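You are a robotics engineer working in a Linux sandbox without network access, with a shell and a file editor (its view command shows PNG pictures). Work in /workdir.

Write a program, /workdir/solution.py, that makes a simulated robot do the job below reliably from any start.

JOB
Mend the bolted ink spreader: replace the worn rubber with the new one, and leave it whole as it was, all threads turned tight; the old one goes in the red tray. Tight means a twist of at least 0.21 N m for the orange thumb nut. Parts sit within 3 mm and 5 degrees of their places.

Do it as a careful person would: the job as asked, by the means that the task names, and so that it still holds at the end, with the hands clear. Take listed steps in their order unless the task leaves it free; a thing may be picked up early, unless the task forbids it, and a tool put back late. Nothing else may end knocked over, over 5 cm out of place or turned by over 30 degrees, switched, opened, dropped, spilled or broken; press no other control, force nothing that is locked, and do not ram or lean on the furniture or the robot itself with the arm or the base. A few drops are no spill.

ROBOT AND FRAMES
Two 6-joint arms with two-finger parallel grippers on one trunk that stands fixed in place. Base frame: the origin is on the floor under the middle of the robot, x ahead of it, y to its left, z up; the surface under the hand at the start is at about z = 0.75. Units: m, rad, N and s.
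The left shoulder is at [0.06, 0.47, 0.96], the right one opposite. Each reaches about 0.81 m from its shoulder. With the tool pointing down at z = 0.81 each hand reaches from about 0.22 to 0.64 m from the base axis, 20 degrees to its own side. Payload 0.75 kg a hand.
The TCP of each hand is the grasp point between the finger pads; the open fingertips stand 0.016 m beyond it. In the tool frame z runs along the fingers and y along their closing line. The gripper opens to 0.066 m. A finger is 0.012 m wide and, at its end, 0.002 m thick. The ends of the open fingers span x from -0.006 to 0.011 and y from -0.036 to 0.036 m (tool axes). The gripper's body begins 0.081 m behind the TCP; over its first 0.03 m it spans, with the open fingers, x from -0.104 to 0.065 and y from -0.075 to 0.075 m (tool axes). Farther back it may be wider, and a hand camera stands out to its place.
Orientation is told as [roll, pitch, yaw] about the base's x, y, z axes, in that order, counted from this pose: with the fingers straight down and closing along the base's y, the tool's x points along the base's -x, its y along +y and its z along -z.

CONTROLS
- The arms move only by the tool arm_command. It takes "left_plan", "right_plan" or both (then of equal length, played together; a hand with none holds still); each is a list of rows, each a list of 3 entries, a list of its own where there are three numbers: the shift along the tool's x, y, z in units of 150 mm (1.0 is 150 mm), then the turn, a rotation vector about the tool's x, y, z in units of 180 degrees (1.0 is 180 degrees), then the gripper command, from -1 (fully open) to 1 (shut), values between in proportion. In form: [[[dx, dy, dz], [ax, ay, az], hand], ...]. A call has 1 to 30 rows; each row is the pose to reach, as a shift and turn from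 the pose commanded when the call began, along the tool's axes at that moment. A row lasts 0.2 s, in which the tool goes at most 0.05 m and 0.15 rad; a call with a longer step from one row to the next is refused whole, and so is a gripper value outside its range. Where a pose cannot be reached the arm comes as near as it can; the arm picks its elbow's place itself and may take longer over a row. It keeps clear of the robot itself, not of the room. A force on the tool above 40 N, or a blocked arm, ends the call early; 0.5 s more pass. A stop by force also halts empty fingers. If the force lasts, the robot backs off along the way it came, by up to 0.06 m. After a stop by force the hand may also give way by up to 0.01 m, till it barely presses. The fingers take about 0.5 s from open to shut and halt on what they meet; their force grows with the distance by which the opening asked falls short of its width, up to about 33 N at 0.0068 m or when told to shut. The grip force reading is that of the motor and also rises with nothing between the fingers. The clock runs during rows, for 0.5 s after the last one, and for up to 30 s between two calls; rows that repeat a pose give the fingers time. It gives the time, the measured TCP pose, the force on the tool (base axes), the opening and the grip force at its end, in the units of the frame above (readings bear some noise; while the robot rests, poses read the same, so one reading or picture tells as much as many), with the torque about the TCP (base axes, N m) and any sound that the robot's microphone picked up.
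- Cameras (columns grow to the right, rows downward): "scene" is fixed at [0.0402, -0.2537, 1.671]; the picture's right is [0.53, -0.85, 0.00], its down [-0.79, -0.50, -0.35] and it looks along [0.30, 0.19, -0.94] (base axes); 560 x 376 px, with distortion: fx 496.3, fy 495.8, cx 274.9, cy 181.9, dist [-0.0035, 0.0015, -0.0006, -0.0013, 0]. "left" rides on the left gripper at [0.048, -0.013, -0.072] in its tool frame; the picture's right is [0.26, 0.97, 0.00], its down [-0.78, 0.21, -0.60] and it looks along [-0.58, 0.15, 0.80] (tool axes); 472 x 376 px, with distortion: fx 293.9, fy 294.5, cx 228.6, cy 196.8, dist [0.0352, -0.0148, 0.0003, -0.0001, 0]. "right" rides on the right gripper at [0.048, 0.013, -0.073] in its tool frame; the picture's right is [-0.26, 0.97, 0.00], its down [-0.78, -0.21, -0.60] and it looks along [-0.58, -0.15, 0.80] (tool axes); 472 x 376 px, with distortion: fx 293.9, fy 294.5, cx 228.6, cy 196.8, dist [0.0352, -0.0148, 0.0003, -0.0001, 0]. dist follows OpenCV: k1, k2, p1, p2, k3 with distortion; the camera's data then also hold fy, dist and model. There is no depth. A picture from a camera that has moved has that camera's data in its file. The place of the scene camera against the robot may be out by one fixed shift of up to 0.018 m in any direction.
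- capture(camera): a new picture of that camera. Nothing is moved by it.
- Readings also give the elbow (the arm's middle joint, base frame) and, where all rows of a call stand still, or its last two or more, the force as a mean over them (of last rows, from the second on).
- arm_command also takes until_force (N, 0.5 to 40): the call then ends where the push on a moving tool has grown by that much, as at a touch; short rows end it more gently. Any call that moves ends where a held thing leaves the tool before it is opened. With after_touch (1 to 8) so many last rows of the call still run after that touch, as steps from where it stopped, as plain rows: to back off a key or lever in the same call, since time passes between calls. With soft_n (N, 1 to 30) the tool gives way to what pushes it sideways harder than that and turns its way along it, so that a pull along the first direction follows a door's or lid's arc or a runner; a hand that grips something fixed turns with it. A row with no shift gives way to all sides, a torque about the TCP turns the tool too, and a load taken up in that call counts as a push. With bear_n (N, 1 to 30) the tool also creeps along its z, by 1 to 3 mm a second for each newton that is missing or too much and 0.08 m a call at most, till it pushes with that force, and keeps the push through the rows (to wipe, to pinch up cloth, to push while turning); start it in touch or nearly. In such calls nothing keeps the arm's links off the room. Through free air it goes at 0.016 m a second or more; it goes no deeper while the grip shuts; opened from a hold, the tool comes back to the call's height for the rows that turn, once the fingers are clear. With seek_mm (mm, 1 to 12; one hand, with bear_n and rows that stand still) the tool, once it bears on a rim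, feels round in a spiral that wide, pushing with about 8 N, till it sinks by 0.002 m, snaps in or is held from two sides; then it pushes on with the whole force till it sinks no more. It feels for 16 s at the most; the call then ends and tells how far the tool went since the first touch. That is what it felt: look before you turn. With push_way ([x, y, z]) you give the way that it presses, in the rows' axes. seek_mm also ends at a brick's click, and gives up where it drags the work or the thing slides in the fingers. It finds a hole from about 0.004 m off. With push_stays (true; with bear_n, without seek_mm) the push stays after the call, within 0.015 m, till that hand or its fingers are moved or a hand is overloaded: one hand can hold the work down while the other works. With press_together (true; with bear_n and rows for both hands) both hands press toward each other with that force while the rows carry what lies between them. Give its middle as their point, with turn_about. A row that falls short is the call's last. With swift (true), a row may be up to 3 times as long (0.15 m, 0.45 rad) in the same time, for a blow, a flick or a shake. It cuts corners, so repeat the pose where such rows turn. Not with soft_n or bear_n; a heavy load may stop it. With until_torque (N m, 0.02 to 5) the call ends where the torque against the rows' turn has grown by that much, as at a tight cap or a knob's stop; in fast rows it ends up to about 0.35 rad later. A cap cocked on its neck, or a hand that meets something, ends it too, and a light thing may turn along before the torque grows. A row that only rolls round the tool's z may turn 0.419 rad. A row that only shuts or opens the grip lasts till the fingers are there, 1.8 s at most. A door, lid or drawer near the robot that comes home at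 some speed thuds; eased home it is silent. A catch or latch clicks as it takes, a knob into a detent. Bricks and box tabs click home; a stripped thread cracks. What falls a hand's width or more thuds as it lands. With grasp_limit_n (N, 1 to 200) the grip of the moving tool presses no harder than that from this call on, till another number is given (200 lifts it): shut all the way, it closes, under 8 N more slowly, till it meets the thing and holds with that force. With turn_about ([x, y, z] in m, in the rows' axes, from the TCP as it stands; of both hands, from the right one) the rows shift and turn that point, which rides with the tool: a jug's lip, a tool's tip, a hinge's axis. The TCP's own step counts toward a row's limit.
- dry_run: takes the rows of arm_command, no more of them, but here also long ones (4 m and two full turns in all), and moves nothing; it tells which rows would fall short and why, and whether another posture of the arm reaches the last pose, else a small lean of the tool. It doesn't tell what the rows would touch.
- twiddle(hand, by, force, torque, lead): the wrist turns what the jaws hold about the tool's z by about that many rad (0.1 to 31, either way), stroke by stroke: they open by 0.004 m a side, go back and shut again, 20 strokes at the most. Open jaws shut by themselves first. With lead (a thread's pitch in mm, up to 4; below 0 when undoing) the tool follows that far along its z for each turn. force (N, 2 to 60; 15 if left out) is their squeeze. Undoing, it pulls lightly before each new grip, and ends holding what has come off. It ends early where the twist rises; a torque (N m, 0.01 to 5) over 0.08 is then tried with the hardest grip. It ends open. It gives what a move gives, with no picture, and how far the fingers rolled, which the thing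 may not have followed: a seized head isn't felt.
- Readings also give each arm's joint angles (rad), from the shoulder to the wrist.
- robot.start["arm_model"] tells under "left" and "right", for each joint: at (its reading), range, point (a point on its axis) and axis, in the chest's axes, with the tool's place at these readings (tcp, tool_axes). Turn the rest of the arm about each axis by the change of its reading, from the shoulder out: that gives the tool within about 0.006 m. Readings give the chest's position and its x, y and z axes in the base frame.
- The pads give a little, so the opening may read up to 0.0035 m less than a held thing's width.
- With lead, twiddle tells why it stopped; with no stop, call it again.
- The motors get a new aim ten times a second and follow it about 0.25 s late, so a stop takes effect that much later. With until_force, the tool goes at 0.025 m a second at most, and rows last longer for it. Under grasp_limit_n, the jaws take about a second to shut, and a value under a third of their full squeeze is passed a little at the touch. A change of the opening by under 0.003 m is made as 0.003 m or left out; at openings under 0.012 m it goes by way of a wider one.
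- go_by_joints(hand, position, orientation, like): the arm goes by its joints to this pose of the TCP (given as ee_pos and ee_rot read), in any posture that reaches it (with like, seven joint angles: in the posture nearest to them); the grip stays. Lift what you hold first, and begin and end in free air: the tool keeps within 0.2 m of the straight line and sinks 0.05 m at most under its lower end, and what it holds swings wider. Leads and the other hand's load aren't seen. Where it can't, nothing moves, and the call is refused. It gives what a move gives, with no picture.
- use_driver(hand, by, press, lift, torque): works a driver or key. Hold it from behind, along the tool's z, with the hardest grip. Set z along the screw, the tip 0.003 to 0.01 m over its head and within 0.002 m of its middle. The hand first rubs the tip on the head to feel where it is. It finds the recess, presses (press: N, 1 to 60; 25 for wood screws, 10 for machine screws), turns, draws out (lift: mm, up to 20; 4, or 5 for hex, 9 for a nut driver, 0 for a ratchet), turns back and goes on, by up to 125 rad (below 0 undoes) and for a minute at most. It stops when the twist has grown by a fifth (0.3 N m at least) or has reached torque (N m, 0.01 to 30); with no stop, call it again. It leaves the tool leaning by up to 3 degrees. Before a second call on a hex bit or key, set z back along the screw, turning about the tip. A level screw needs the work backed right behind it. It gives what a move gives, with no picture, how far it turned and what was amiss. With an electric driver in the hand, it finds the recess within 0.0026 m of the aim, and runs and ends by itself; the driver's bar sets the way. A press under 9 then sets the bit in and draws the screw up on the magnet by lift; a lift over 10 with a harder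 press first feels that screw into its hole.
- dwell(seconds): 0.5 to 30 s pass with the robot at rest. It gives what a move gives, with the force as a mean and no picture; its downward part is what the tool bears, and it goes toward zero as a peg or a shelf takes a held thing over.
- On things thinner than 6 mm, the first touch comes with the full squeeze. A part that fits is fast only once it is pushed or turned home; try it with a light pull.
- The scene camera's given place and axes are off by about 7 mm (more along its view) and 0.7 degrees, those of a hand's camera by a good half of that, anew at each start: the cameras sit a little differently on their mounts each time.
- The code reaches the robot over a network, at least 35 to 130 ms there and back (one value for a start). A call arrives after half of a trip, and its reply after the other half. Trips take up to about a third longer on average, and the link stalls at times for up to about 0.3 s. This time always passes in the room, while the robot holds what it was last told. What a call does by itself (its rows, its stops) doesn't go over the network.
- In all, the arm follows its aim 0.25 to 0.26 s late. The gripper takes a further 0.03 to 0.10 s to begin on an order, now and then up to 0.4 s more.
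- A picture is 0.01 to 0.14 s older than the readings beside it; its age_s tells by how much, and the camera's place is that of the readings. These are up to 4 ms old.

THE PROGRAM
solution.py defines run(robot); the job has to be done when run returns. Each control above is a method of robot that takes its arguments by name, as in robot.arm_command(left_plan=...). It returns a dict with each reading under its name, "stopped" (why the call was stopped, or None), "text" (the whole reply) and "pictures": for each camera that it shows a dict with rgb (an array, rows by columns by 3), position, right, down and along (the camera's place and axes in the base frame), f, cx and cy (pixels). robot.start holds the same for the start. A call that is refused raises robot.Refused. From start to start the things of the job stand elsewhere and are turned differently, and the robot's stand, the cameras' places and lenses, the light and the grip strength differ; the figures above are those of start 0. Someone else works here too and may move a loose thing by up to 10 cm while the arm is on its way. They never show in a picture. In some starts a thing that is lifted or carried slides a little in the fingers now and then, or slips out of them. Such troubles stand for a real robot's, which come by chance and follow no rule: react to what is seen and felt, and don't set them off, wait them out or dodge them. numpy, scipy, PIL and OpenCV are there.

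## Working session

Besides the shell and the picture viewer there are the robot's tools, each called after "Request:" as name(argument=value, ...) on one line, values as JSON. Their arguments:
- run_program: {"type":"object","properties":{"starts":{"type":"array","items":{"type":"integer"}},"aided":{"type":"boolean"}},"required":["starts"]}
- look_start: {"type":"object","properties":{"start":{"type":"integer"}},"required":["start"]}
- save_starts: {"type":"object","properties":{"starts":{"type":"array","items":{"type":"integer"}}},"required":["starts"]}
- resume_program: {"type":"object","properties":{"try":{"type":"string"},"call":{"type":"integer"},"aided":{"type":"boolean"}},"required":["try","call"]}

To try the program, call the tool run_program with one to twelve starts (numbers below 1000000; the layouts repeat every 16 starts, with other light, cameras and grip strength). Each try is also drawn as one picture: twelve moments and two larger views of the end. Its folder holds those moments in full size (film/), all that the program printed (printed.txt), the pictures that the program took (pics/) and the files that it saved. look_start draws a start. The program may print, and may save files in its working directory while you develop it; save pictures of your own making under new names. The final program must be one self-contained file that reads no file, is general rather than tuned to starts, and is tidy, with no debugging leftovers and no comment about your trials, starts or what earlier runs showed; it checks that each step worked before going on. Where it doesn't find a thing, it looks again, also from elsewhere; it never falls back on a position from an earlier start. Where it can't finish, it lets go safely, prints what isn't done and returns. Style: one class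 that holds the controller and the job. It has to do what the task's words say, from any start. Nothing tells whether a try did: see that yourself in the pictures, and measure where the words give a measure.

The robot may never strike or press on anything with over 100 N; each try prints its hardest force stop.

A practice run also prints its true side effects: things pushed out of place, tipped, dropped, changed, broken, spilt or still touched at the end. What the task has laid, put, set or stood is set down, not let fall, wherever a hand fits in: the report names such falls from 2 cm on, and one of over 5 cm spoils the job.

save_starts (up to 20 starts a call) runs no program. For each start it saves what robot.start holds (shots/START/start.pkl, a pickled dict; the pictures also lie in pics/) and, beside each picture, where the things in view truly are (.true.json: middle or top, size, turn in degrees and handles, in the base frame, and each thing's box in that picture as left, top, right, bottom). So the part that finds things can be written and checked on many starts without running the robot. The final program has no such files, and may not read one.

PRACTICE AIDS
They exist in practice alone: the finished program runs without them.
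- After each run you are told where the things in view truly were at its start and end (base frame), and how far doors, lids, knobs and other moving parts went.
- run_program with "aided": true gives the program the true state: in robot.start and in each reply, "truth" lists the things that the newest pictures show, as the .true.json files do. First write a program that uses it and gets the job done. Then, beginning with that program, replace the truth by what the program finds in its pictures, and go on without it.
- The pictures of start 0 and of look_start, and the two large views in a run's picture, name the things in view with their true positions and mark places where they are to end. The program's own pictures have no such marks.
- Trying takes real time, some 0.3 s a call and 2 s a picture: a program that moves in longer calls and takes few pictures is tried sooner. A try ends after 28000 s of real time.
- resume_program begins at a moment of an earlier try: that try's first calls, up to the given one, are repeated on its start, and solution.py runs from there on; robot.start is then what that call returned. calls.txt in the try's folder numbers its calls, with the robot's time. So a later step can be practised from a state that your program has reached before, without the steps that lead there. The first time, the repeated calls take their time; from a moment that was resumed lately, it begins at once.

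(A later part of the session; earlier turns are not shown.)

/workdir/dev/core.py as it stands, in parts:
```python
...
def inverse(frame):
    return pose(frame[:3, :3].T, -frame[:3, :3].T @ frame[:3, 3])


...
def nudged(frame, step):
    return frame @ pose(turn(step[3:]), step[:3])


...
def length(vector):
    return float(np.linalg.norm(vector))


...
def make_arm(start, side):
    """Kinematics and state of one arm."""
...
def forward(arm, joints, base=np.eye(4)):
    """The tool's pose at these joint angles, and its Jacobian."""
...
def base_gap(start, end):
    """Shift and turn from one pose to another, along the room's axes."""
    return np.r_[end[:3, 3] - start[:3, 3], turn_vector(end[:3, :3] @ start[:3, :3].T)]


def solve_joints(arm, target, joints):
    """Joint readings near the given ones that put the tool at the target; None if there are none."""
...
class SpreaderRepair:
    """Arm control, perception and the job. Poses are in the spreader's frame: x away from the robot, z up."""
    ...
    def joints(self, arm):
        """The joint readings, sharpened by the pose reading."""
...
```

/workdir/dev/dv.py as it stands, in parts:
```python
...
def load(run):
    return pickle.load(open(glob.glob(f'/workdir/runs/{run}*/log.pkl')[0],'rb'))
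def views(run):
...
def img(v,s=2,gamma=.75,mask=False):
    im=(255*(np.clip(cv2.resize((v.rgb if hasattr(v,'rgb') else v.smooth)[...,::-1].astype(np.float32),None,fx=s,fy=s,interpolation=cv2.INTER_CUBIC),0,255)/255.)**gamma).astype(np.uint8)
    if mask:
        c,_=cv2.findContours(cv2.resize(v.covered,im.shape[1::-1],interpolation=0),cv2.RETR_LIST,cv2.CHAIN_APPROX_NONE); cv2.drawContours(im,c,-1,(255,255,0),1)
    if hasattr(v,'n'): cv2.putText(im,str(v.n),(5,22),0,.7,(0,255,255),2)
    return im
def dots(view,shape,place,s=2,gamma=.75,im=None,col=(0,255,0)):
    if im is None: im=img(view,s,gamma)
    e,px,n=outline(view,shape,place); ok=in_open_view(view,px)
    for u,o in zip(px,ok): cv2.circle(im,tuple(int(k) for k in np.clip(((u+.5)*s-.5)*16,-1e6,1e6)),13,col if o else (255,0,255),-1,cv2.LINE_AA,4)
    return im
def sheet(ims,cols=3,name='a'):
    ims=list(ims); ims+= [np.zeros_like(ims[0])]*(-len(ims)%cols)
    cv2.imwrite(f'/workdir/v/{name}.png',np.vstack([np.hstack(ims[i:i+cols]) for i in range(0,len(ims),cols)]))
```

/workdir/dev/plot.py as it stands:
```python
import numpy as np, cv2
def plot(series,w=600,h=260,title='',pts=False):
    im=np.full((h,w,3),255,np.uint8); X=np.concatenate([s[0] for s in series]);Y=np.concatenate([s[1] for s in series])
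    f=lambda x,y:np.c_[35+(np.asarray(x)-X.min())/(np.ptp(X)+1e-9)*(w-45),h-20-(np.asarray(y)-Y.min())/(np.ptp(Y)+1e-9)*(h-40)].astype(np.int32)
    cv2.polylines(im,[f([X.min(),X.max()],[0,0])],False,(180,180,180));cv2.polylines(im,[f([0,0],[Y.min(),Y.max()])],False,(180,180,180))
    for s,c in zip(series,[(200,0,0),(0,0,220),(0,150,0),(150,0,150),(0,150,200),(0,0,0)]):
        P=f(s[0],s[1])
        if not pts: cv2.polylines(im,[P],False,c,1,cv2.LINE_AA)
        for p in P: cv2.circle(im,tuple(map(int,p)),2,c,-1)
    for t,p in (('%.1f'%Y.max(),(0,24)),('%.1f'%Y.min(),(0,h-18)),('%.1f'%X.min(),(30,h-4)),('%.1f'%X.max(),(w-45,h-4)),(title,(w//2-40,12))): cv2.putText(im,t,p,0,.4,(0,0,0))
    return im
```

View /workdir/v/a.png

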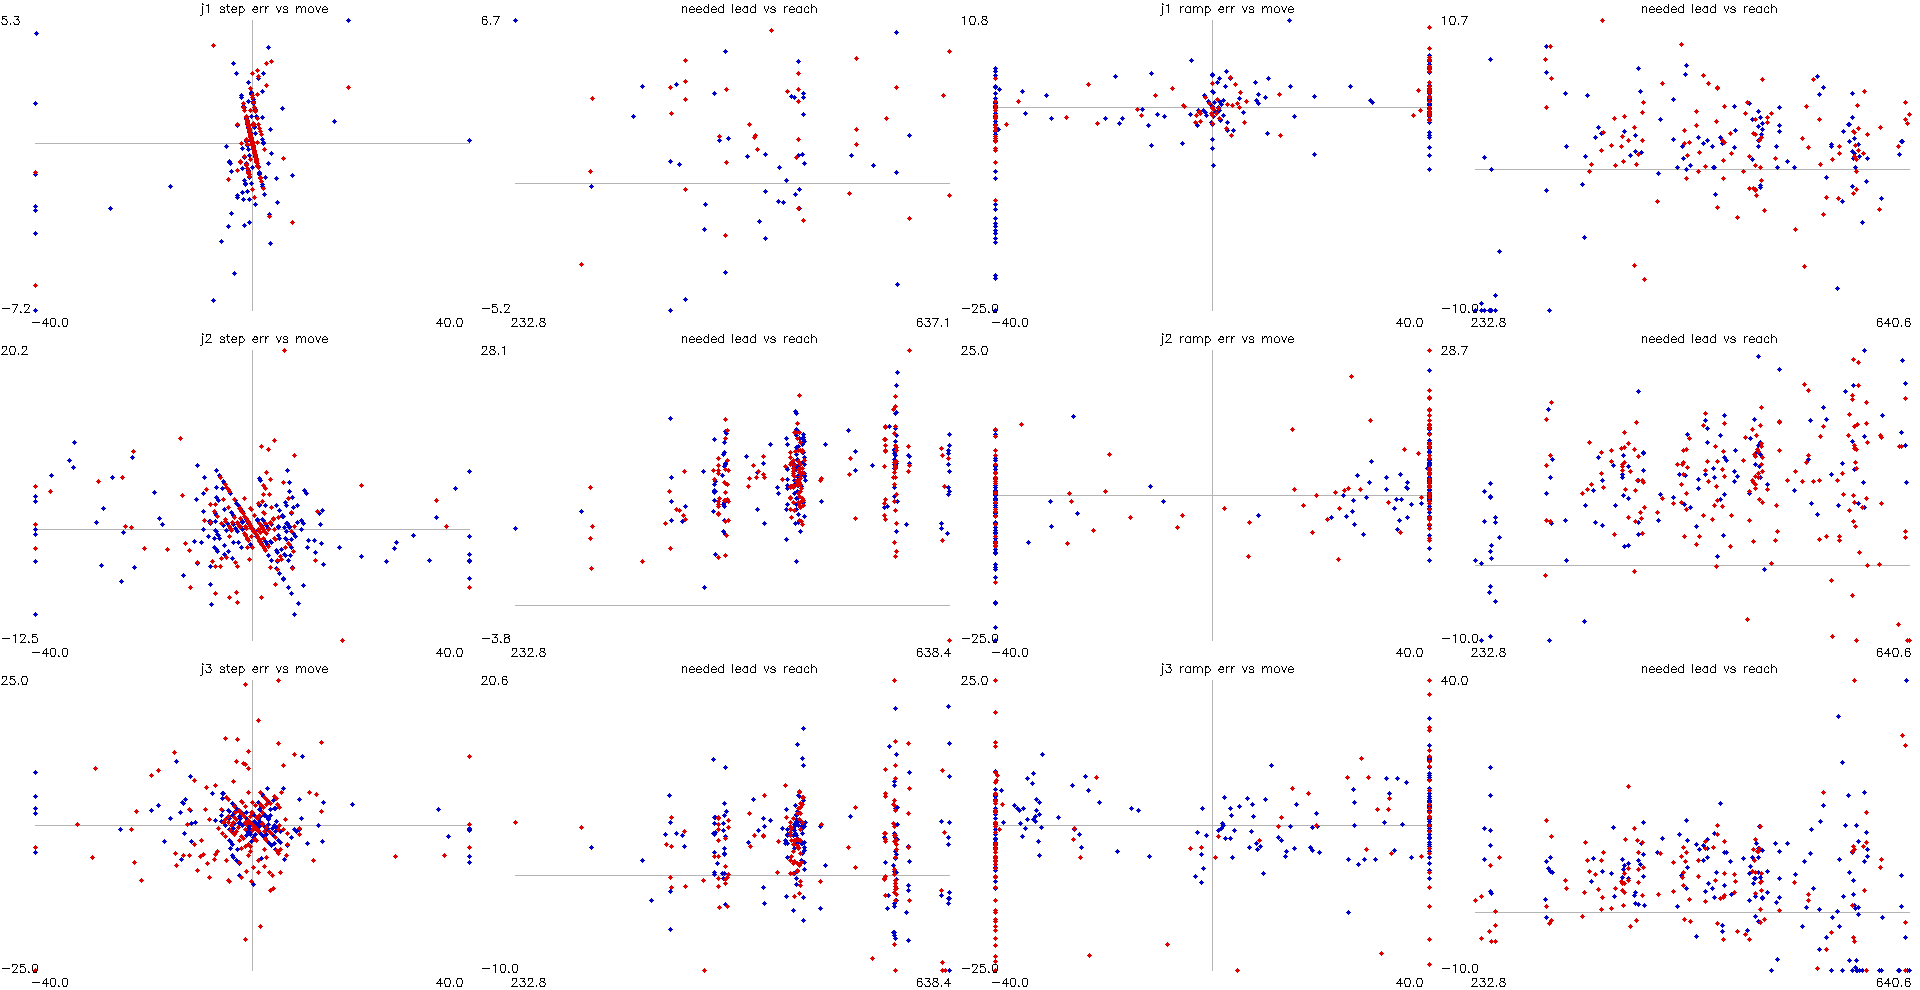

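```bash
cd /workdir/dev && cat > t25.py <<'E'
from dv import *
import pickle,sys
from plot import plot
def collect(runs):
    rows=[]
    for run in runs:
        sn=int(run.split('start')[1])%16
        st=pickle.load(open(f'/workdir/shots/{sn}/start.pkl','rb'))
        L=load(run); x=SpreaderRepair.__new__(SpreaderRepair); x.readings={}
        arms={s:make_arm(st,s) for s in ('left','right')}
        prev=None; C={}
        for n,c,k,r in L:
            if c=='arm_command' and prev is not None:
                side=[a for a in k if 'plan' in a][0][:-5]; a=arms[side]; P=k[side+'_plan']; a.base=np.eye(4)
                x.readings=prev; q0=x.joints(a); O=forward(a,q0)[0]; x.readings=r; q1=x.joints(a)
                step=lambda row: np.r_[np.array(row[0])*.15,np.array(row[1])*np.pi]
                if side not in C: C[side]=O
                c0=C[side]; C[side]=nudged(c0,step(P[-1]))
                if r['stopped']: C[side]=forward(a,q1)[0]; print(run,n,r['stopped'][:60]); continue
                if len(P)>=4 and np.abs(P[-1][0]).max()>0 and len(k)==1:
                    qd=solve_joints(a,nudged(O,step(P[-1])),q1); qc0=solve_joints(a,c0,q0); qc1=solve_joints(a,C[side],q1); ql=solve_joints(a,nudged(c0,step(P[-2])),q1)
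                    if all(v is not None for v in (qd,qc0,qc1,ql)):
                        reach=length((forward(a,qd)[0][:3,3]-a.points[1])[:2])
                        rows.append(SimpleNamespace(run=run,n=n,side=side,rows=len(P)-3,reach=reach,want=qd-q0,err=q1-qd,cmdmove=qc1-qc0,off0=qc0-q0,off1=qc1-q1,lead=ql-qc1,cart=base_gap(nudged(O,step(P[-1])),forward(a,q1)[0]),coff=base_gap(forward(a,q1)[0],C[side]),q=q1))
            if 'left_joint angles' in r: prev=r
    return rows
R=collect(['016_start16','016_start21','016_start23','016_start30'])
pickle.dump(R,open('moves.pkl','wb'))
ims=[]
for run in ['016_start16','016_start21','016_start23','016_start30']:
  for side in ('left','right'):
    S=[r for r in R if r.run==run and r.side==side]
    if len(S)>30: ims.append(plot([([r.n for r in S],[np.clip(r.off1[j]*1e3,-60,60) for r in S]) for j in range(6)],900,330,run+side))
sheet(ims,2,'a')
for r in R:
    if r.run.endswith('23') and abs(r.cart[2])>5e-3: print(r.n,r.side,r.rows,'%.2f'%r.reach,'want',r.want[1:3]*1e3,'cmd',r.cmdmove[1:3]*1e3,'lead',r.lead[1:3]*1e3,'off',r.off0[1:3]*1e3,r.off1[1:3]*1e3,'err',r.cart[:3]*1e3)
E
python3 t25.py
```

```text
016_start16 277 stopped in row 14 (right hand): the torque grew by the amoun
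016_start21 312 stopped in row 14 (right hand): the torque grew by the amoun
016_start23 375 stopped in row 26 (left hand): the torque grew by the amount
016_start30 198 stopped in row 6 (right hand): the held thing left the tool;
016_start30 290 stopped in row 14 (right hand): the torque grew by the amoun
9 left 15 0.57 want [ 1234.41 -1391.05] cmd [ 1234.41 -1391.05] lead [15.81 -6.32] off [0. 0.] [-26.11  11.63] err [ -0.49   1.14 -11.32]
14 left 4 0.59 want [  6.94 -24.83] cmd [  6.78 -24.76] lead [16.33 -6.33] off [-35.93   8.62] [-25.16  14.01] err [-0.94 -0.44  8.  ]
63 left 2 0.59 want [-13.17 -21.47] cmd [-13.49 -20.91] lead [-15.49  -2.85] off [-20.    12.62] [-30.48  11.11] err [-0.55  1.26 -6.6 ]
115 right 1 0.64 want [-0.71 -1.28] cmd [-0.73 -1.26] lead [-7.67 -2.78] off [-19.13  17.94] [-18.16  37.62] err [1.22 1.86 6.86]
119 right 3 0.64 want [-22.35 -75.65] cmd [-27.76 -65.1 ] lead [-18.13  -5.15] off [-19.12  38.48] [-18.71   2.95] err [ -1.52  -2.56 -10.88]
121 right 24 0.30 want [-1327.56  1704.39] cmd [-1308.67  1670.89] lead [-10.3    6.47] off [-40.07  34.37] [ 4.7  -8.65] err [-1.4  -2.15  5.35]
123 left 13 0.51 want [ 950.27 -922.62] cmd [ 950.11 -925.43] lead [14.83 -6.57] off [-4.49  3.72] [-15.66  -3.11] err [-0.1   2.15 -6.84]
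126 right 17 0.63 want [ 1307.16 -1338.05] cmd [ 1313.33 -1334.17] lead [17.13 -6.26] off [ 2.19 -8.28] [-15.9  18.6] err [ 0.24 -1.68 -8.82]
158 left 17 0.59 want [ 1327.99 -1521.85] cmd [ 1328.44 -1525.39] lead [16.47 -6.69] off [ 4.58 -1.29] [-32.96  13.02] err [ -1.15   1.98 -16.98]
160 left 10 0.34 want [-951.81 1455.78] cmd [-942.33 1450.01] lead [-11.03   6.56] off [-32.96  13.02] [-4.92  3.9 ] err [ 0.85 -0.97  5.47]
179 left 1 0.58 want [4.53 1.17] cmd [4.48 1.26] lead [14.99  2.63] off [-24.47  -1.72] [-19.     7.25] err [ 0.31 -0.04  5.72]
184 left 1 0.58 want [-4.5  -1.61] cmd [-4.58 -1.46] lead [-15.46  -2.62] off [-16.34  21.39] [-20.63  11.79] err [-0.95  1.   -5.31]
185 left 3 0.58 want [-19.07 -21.13] cmd [-19.21 -20.97] lead [-16.22  -6.5 ] off [-20.63  11.79] [-27.49   3.46] err [-2.07  2.32 -6.48]
214 left 17 0.59 want [ 175.68 -326.3 ] cmd [ 172.43 -321.51] lead [16.48 -6.67] off [-25.1    5.85] [-25.21  26.08] err [ 0.6  -0.39  6.52]
218 left 1 0.60 want [-0.23 -1.3 ] cmd [-0.31 -1.16] lead [-2.55 -2.21] off [-27.67  20.66] [-29.82  -3.59] err [-2.14  0.08 -8.52]
228 left 3 0.60 want [-43.09 -50.28] cmd [-43.82 -49.13] lead [-16.65  -6.4 ] off [-34.14  17.33] [-25.19  16.49] err [0.17 0.12 5.11]
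229 left 24 0.59 want [-27.92 -65.77] cmd [-29.41 -63.97] lead [-16.86  -5.78] off [-25.19  16.49] [-20.13  27.68] err [ 0.05 -0.92  6.71]
232 left 11 0.56 want [-175.07  427.63] cmd [-159.92  402.41] lead [-15.88   6.57] off [-35.2   50.51] [-24.37  12.55] err [-0.42  2.95 -6.23]
251 left 4 0.60 want [122.37 -50.24] cmd [125.74 -56.73] lead [17.12 -7.54] off [-25.29  27.73] [-38.12  16.87] err [ -0.36   0.78 -10.9 ]
254 left 2 0.60 want [16.48 11.2 ] cmd [16.45 11.31] lead [15.51  3.26] off [-39.31  10.64] [-26.31  17.3 ] err [ 1.57 -1.06  9.7 ]
289 left 5 0.59 want [2.87 3.42] cmd [2.84 3.42] lead [15.98  7.19] off [-26.52  -8.6 ] [-23.85  29.88] err [ 0.03 -0.69 13.15]
298 left 3 0.60 want [-35.   -40.53] cmd [-36.85 -37.1 ] lead [-17.16  -5.37] off [-13.35  13.11] [-26.61   2.47] err [ -1.39   0.44 -10.91]
299 left 1 0.60 want [-11.41 -14.07] cmd [-11.17 -14.56] lead [-15.31  -3.48] off [-26.61   2.47] [-20.39   8.59] err [0.4  0.38 5.45]
394 left 1 0.59 want [  3.37 -20.35] cmd [  3.77 -21.13] lead [15.43 -3.22] off [ -4.75 -13.92] [ 0.77 -4.75] err [ 0.01 -2.34  6.02]
```

View /workdir/v/a.png

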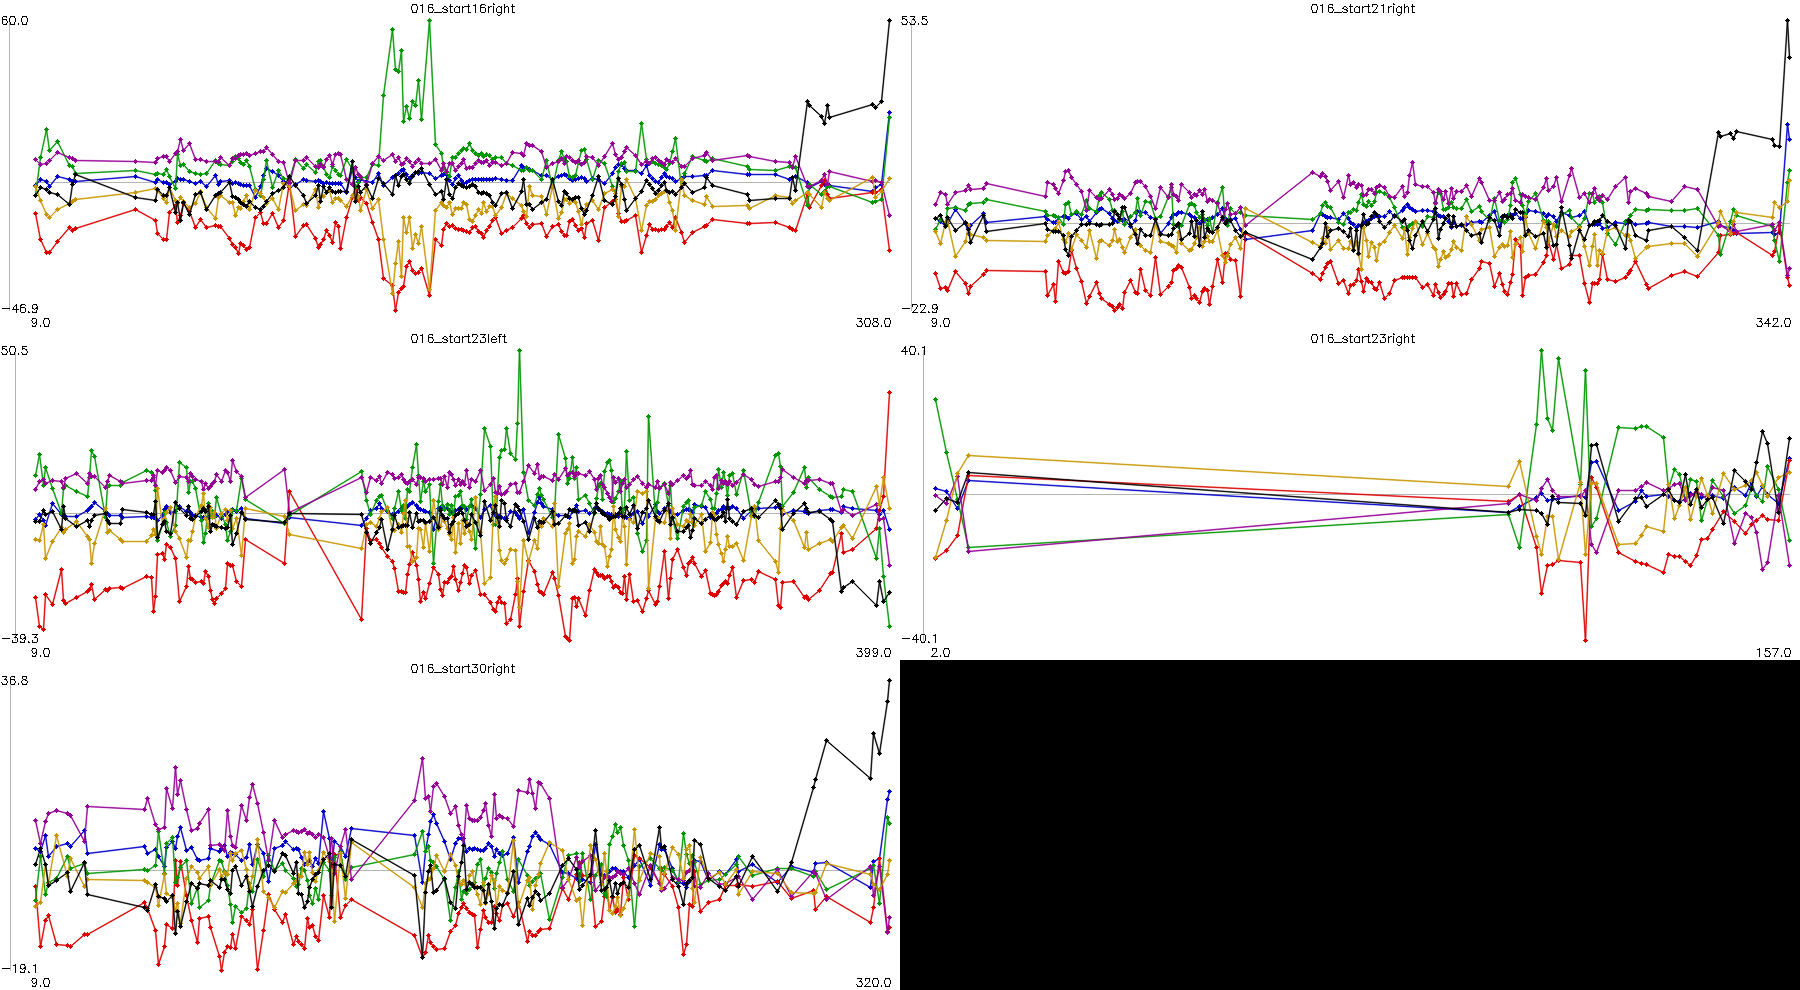

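```bash
cd /workdir/runs && sed -n 200,226p 016_start23/dev.txt | cut -c1-190; sed -n 176,216p 016_start30/dev.txt | cut -c1-190; cd ../dev; cat > t26.py <<'E'
from dv import *
ims=[]
V=views('016_start23'); F=pickle.load(open('/workdir/runs/016_start23/fits.pkl','rb'))
for n,shape,frame,doubt,f in F:
    if 234<=n<=246: print(n,frame[:3,3]*1e3,doubt*1e3,f and f[1:]); v=V[n]; ims.append(dots(v,shape,inverse(v.camera)@frame,s=1.4,im=img(v,1.4,mask=True)))
V=views('016_start30')
for n in V:
    if 196<=n<=214: ims.append(img(V[n],1.4))
sheet(ims[:9],3,'a')
E
python3 t26.py
```

```text
[233 435s]   sight spreader 0.82 0.79 1.00 [-0.29  2.28 -0.41] [-0.03 -0.29  0.01] err [0.54 1.31 0.04] tilt 0
[233 435s] MARK s10
[233 435s] PLAN clamp bar -> spreader ('left', array([ 0. , -3. , 17.5]), array([ 0.,  0., -1.]), array([-0.,  1.,  0.]))
[234 439s] move [-98. -18.  84.] l [ -2.87  -0.05   3.8   10.27 -10.32  -4.62] q6 0.53 F [-2.6  3.4 -1. ] M [-0.13  0.    0.01] w 52.0 0.0
[235 439s]   sight clamp bar 0.93 0.74 1.00 [-98.03 -24.25   1.11] [ 0.05 -0.36  0.54] err [-0.06 -0.26  1.11] tilt 0
[237 442s] move [-98. -27.  33.] l [ 1.23  1.47 -1.77  4.2   2.52  0.24] q6 0.53 F [-2.1  1.5 -0.5] M [-0.1  -0.07 -0.01] w 39.8 0.1
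[237 442s] settle x0 l [ 1.23  1.47 -1.77  4.2   2.52  0.24] q6 0.53 F [-2.1  1.5 -0.5] M [-0.1  -0.07 -0.01] w 39.8 0.1
[238 444s] move [-98. -27.  19.] l [ 1.7   1.11 -1.2   3.95 -0.49  4.29] q6 0.52 F [-0.5  1.2 -0.1] M [0.07 0.04 0.02] w 39.8 0.2
[241 448s] settle x3 l [-0.62 -0.2  -0.87  0.49  0.36 -1.11] q6 0.53 F [ 2.9 -5.2 -1.1] M [0.09 0.09 0.01] w 39.8 0.1
[242 448s]   sight clamp bar NONE
[242 448s] TROUBLE the clamp bar is not between the fingers
[245 453s] move [-99. -26.  86.] l [-0.41  0.12  1.77 -5.97  0.32 -3.7 ] q6 0.53 F [-0.9  0.3 -0.8] M [0.07 0.02 0.01] w 52.0 0.0
[246 455s] move [-133.   36.  145.] l [ 0.57 -1.19 -1.05 -4.51 -4.55  1.12] q6 0.03 F [ 2.2 -2.9 -0.2] M [-0.07  0.    0.  ] w 52.0 0.0
[247 455s]   sight clamp bar 0.86 0.85 1.00 [-100.22  -82.78    2.5 ] [ 0.33 -0.48 -1.41] err [-1.26  1.19  2.5 ] tilt 0
[247 455s] PLAN clamp bar -> spreader ('left', array([ 0. , -3. , 17.5]), array([ 0.,  0., -1.]), array([-0.,  1.,  0.]))
[248 460s] move [-100.  -76.   84.] l [-0.69 -0.5   4.43  5.07  2.2   2.42] q6 0.51 F [-3.   6.8 -0.1] M [-0.05 -0.09 -0.01] w 52.0 0.0
[249 460s]   sight clamp bar 0.92 0.76 1.00 [-99.4  -84.05   1.42] [ 0.11 -0.19 -1.58] err [-0.42 -0.06  1.42] tilt 0
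[251 464s] move [-100.  -87.   33.] l [ -0.36   0.8  -10.84   5.12   0.11  -3.88] q6 0.51 F [ 4.7 -8.4 -1.4] M [ 0.07 -0.01  0.03] w 40.1 0.1
[253 466s] settle x2 l [ 0.11 -0.41 -0.97 -0.01 -0.18 -2.29] q6 0.51 F [ 2.6 -6.8 -1.6] M [-0.03 -0.02  0.01] w 40.1 0.0
[254 468s] move [-100.  -87.   19.] l [ 1.57 -1.05  9.63 -6.34 -3.86  1.53] q6 0.51 F [-3.4  6.2  0.3] M [-0.03 -0.07  0.03] w 40.1 0.1
[257 472s] settle x3 l [-1.43  0.98 -1.49  3.07  1.54  2.92] q6 0.51 F [-2.5  4.5  0. ] M [-0.1  -0.08 -0.01] w 40.1 0.0
[258 472s]   sight clamp bar 0.95 0.68 1.00 [-99.85 -84.65   0.85] [-0.25 -0.24 -1.59] err [-0.87 -0.63  0.85] tilt 0
[259 474s] shut l [-101.08  -86.33   17.96] q6 0.51 F [-2.8  4.5  0.3] M [-0.11 -0.1  -0.02] w 23.5 33.3
[260 477s] move [-101.  -86.   87.] l [ 0.23  1.37 -3.22  5.51  1.33  1.83] q6 0.51 F [ 1.8 -3.1 -0.5] M [ 0.07  0.06 -0.02] w 23.5 32.4
[261 477s]   held clamp bar 0.95 0.60 [ 1.33  0.03 17.06] up [  0.68  -0.41 -57.29] err [ 0.17 -0.45  1.18] tilt 0
[262 479s] move [-60.  21. 145.] l [ 0.52 -0.33  1.94 -7.97 -0.22 -0.09] q6 0.65 F [-0.3  2.3 -1.7] M [-0.07 -0.07  0.  ] w 23.5 33.2
[263 479s]   held clamp bar 0.92 0.59 [ 1.21  0.11 17.26] up [  0.74  -0.74 -57.29] err [ 0.08  0.76 -0.17] tilt 0
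[193 367s] settle x3 r [ 0.36  0.92  0.4   3.32 -2.56  0.05] q6 -0.48 F [-0.5  0.2 -0.7] M [ 0.02 -0.06  0.03] w 39.6 0.1
[194 367s]   sight clamp bar 0.97 0.77 1.00 [-101.82   25.31   -0.35] [ 0.05 -0.16  0.12] err [ 0.17 -0.7  -0.35] tilt 0
[195 369s] shut r [-101.91   29.69   17.53] q6 -0.49 F [-1.6  0.9  0.7] M [ 0.02 -0.01  0.04] w 23.8 33.2
[196 372s] move [-102.   30.   88.] r [-0.83 -2.52 -2.13 -5.74  0.68 -3.77] q6 -0.48 F [ 0.2  0.1 -2.2] M [ 0.04  0.04 -0.02] w 23.8 32.8
[197 372s]   held clamp bar 0.94 0.67 [ 4.11 -0.18 17.9 ] up [  0.01   0.1  -57.3 ] err [ 0.44  0.03 -1.05] tilt 0
[198 374s] arm_command {} STOP: stopped in row 6 (right hand): the held thing left the tool; the commanded pose is now the measured one | right joints allow a turn about the tool's z of: [3.
[198 374s] TROUBLE the right arm was stopped: stopped in row 6 (right hand): the held thing left the tool; the commanded pose is now the measured one
[201 379s] move [-66. -48. 145.] r [-0.57  0.3  -1.6   1.09  2.67 -0.4 ] q6 -0.42 F [2.2 1.2 0.2] M [-0.08  0.08 -0.04] w 40.0 0.1
[202 379s]   sight clamp bar 0.95 0.64 1.00 [-83.52 -20.63   0.02] [-0.67 -1.43  8.52] err [ 0.35 -0.58  0.02] tilt 180
[202 379s] PLAN clamp bar -> spreader ('right', array([ 0. ,  3. , 17.5]), array([ 0.,  0., -1.]), array([-0., -1.,  0.]))
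[203 383s] move [-83. -27.  85.] r [ 0.37 -0.16  0.17 -3.77  0.8   1.96] q6 -0.72 F [-0.3 -0.7  0.7] M [ 0.01 -0.02  0.01] w 40.0 0.0
[204 383s]   sight clamp bar 0.96 0.85 1.00 [-83.24 -20.64  -0.17] [-0.14 -0.66  8.49] err [ 0.7  -0.63 -0.17] tilt 180
[206 387s] move [-84. -18.  31.] r [ 0.28 -0.02  1.66 -0.99 -2.9   2.04] q6 -0.71 F [-1.9 -1.5 -0.6] M [ 0.11 -0.11  0.01] w 40.0 0.1
[206 387s] settle x0 r [ 0.28 -0.02  1.66 -0.99 -2.9   2.04] q6 -0.71 F [-1.9 -1.5 -0.6] M [ 0.11 -0.11  0.01] w 40.0 0.1
[207 389s] move [-84. -18.  17.] r [-1.04 -1.44 -0.18 -1.36  2.53 -5.97] q6 -0.71 F [-1.1 -2.1 -1.3] M [ 0.05 -0.05 -0.03] w 40.0 0.0
[208 390s] settle x1 r [ 0.16  0.45  0.02 -2.02  0.86  1.32] q6 -0.72 F [-1.  -0.7 -0.6] M [-0.01  0.    0.03] w 40.0 0.1
[209 390s]   sight clamp bar 0.96 0.76 1.00 [-83.16 -21.29  -0.3 ] [-0.13 -0.6   8.39] err [ 0.78 -1.29 -0.3 ] tilt 180
[210 392s] shut r [-83.35 -16.55  17.68] q6 -0.72 F [ 0.7  1.6 -0.7] M [-0.04  0.11  0.  ] w 23.8 33.6
[211 395s] move [-83. -17.  88.] r [-0.74 -1.25 -2.22 -0.2  -0.95  1.6 ] q6 -0.72 F [ 0.9 -0.2 -1.7] M [-0.08  0.1  -0.04] w 23.8 33.6
[212 395s]   held clamp bar 0.95 0.68 [ 4.05 -0.15 17.84] up [  0.14  -0.42 -57.3 ] err [-0.09  0.23 -0.76] tilt 180
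[213 397s] move [-60. -15. 117.] r [ 1.58 -0.84 -2.66 -3.05  9.05 -3.05] q6 -0.63 F [ 0.4  1.1 -2.6] M [-0.11  0.04  0.04] w 23.8 33.5
[214 397s]   held clamp bar 0.95 0.69 [ 4.02 -0.08 17.89] up [  0.21  -0.77 -57.29] err [ 0.1   0.   -0.25] tilt 179
[214 397s]   sight spreader 0.80 0.39 1.00 [ 2.    0.44 -0.01] [ 0.29 -2.33  0.26] err [ 0.62 -0.6   1.52] tilt 0
[215 400s] move [-1.  4. 82.] r [-1.53  1.16  0.89 -1.3   0.49 -4.97] q6 -0.66 F [-0.4  1.1 -2. ] M [0.13 0.   0.01] w 23.8 32.9
[216 401s] move [-1.  4. 76.] r [-0.08 -0.18  0.82  3.66 -4.    1.02] q6 -0.67 F [ 1.5  1.8 -0.8] M [-0.1   0.07 -0.02] w 23.8 33.4
[216 401s] settle x0 r [-0.08 -0.18  0.82  3.66 -4.    1.02] q6 -0.67 F [ 1.5  1.8 -0.8] M [-0.1   0.07 -0.02] w 23.8 33.4
[223 411s]    trace (-1.4 -0.8 22.7) (0.4 0.7 19.1) (0.7 0.6 16.3) (0.6 0.8 11.0) (-0.0 0.1 7.2) (-0.5 -0.2 3.4) (-0.1 -0.0 2.1)
[223 411s] creep [-0.  4. 50.] None r [-0.09 -0.02  2.13  2.9  -2.47  0.78] q6 -0.67 F [-2.3 -3.4  0.7] M [-0.02 -0.06 -0.03] w 23.8 33.3
[225 415s] move [-0.  4. 88.] r [-1.27 -0.91 -2.55 -4.06  2.64  1.02] q6 -0.68 F [ 1.4  1.3 -0.4] M [-0.02  0.04 -0.02] w 39.6 0.1
[226 415s]   sight clamp bar 0.90 0.70 1.00 [ 0.34  0.6  34.14] [ 0.16 -0.64  0.38] err [ 0.28 -0.42  0.14] tilt 180
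[226 415s] MARK s11
[227 417s] move [  3. -30. 131.] r [-0.67 -1.23  0.11  7.86 -3.89  3.95] q6 -0.79 F [-0.1  0.  -0.8] M [ 0.08 -0.09  0.01] w 39.6 0.1
[228 417s]   sight spreader 0.81 0.72 0.96 [1.27 1.54 0.12] [ 0.48 -1.62  0.38] err [0.32 0.46 1.28] tilt 0
[228 417s] MARK s12
[228 417s] PLAN thumb nut -> spreader ('right', array([ 0.,  0., 19.]), array([ 0.,  0., -1.]), array([-1.,  0.,  0.]))
[229 420s] move [-99. -84.  84.] r [ 1.55  1.68  2.5   1.72  0.16 -2.54] q6 -0.68 F [-0.7 -0.4  0.4] M [ 0.    0.03 -0.04] w 39.6 0.1
[230 420s]   sight thumb nut 0.88 0.88 1.00 [-103.04  -75.25    0.39] [ -0.55  -0.82 129.67] err [-0.14 -0.31  0.39] tilt 0
[230 420s] TROUBLE the thumb nut has moved
[232 423s] PLAN thumb nut -> spreader ('right', array([ 0.,  0., 19.]), array([ 0.,  0., -1.]), array([-0.71,  0.71,  0.  ]))
[233 424s] move [-104.  -85.   84.] r [ 0.09  1.48 -0.25  0.5  -4.47  2.13] q6 -0.56 F [ 1.2  1.9 -0.7] M [-0.12  0.08  0.  ] w 51.5 0.1
[234 424s]   sight thumb nut 0.92 0.92 1.00 [-103.    -75.07    0.39] [ -0.69  -0.49 130.07] err [-0.09 -0.08  0.39] tilt 0
235 [-98.02 -25.05   0.68] [ 12.  12.  12. 120. 100. 120.] (np.float64(0.9343283412957805), np.float64(0.7446874403397062), np.float64(1.0))
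242 [-98.03 -24.25   1.11] [ 6.  6.  5. 20. 20. 50.] None
```

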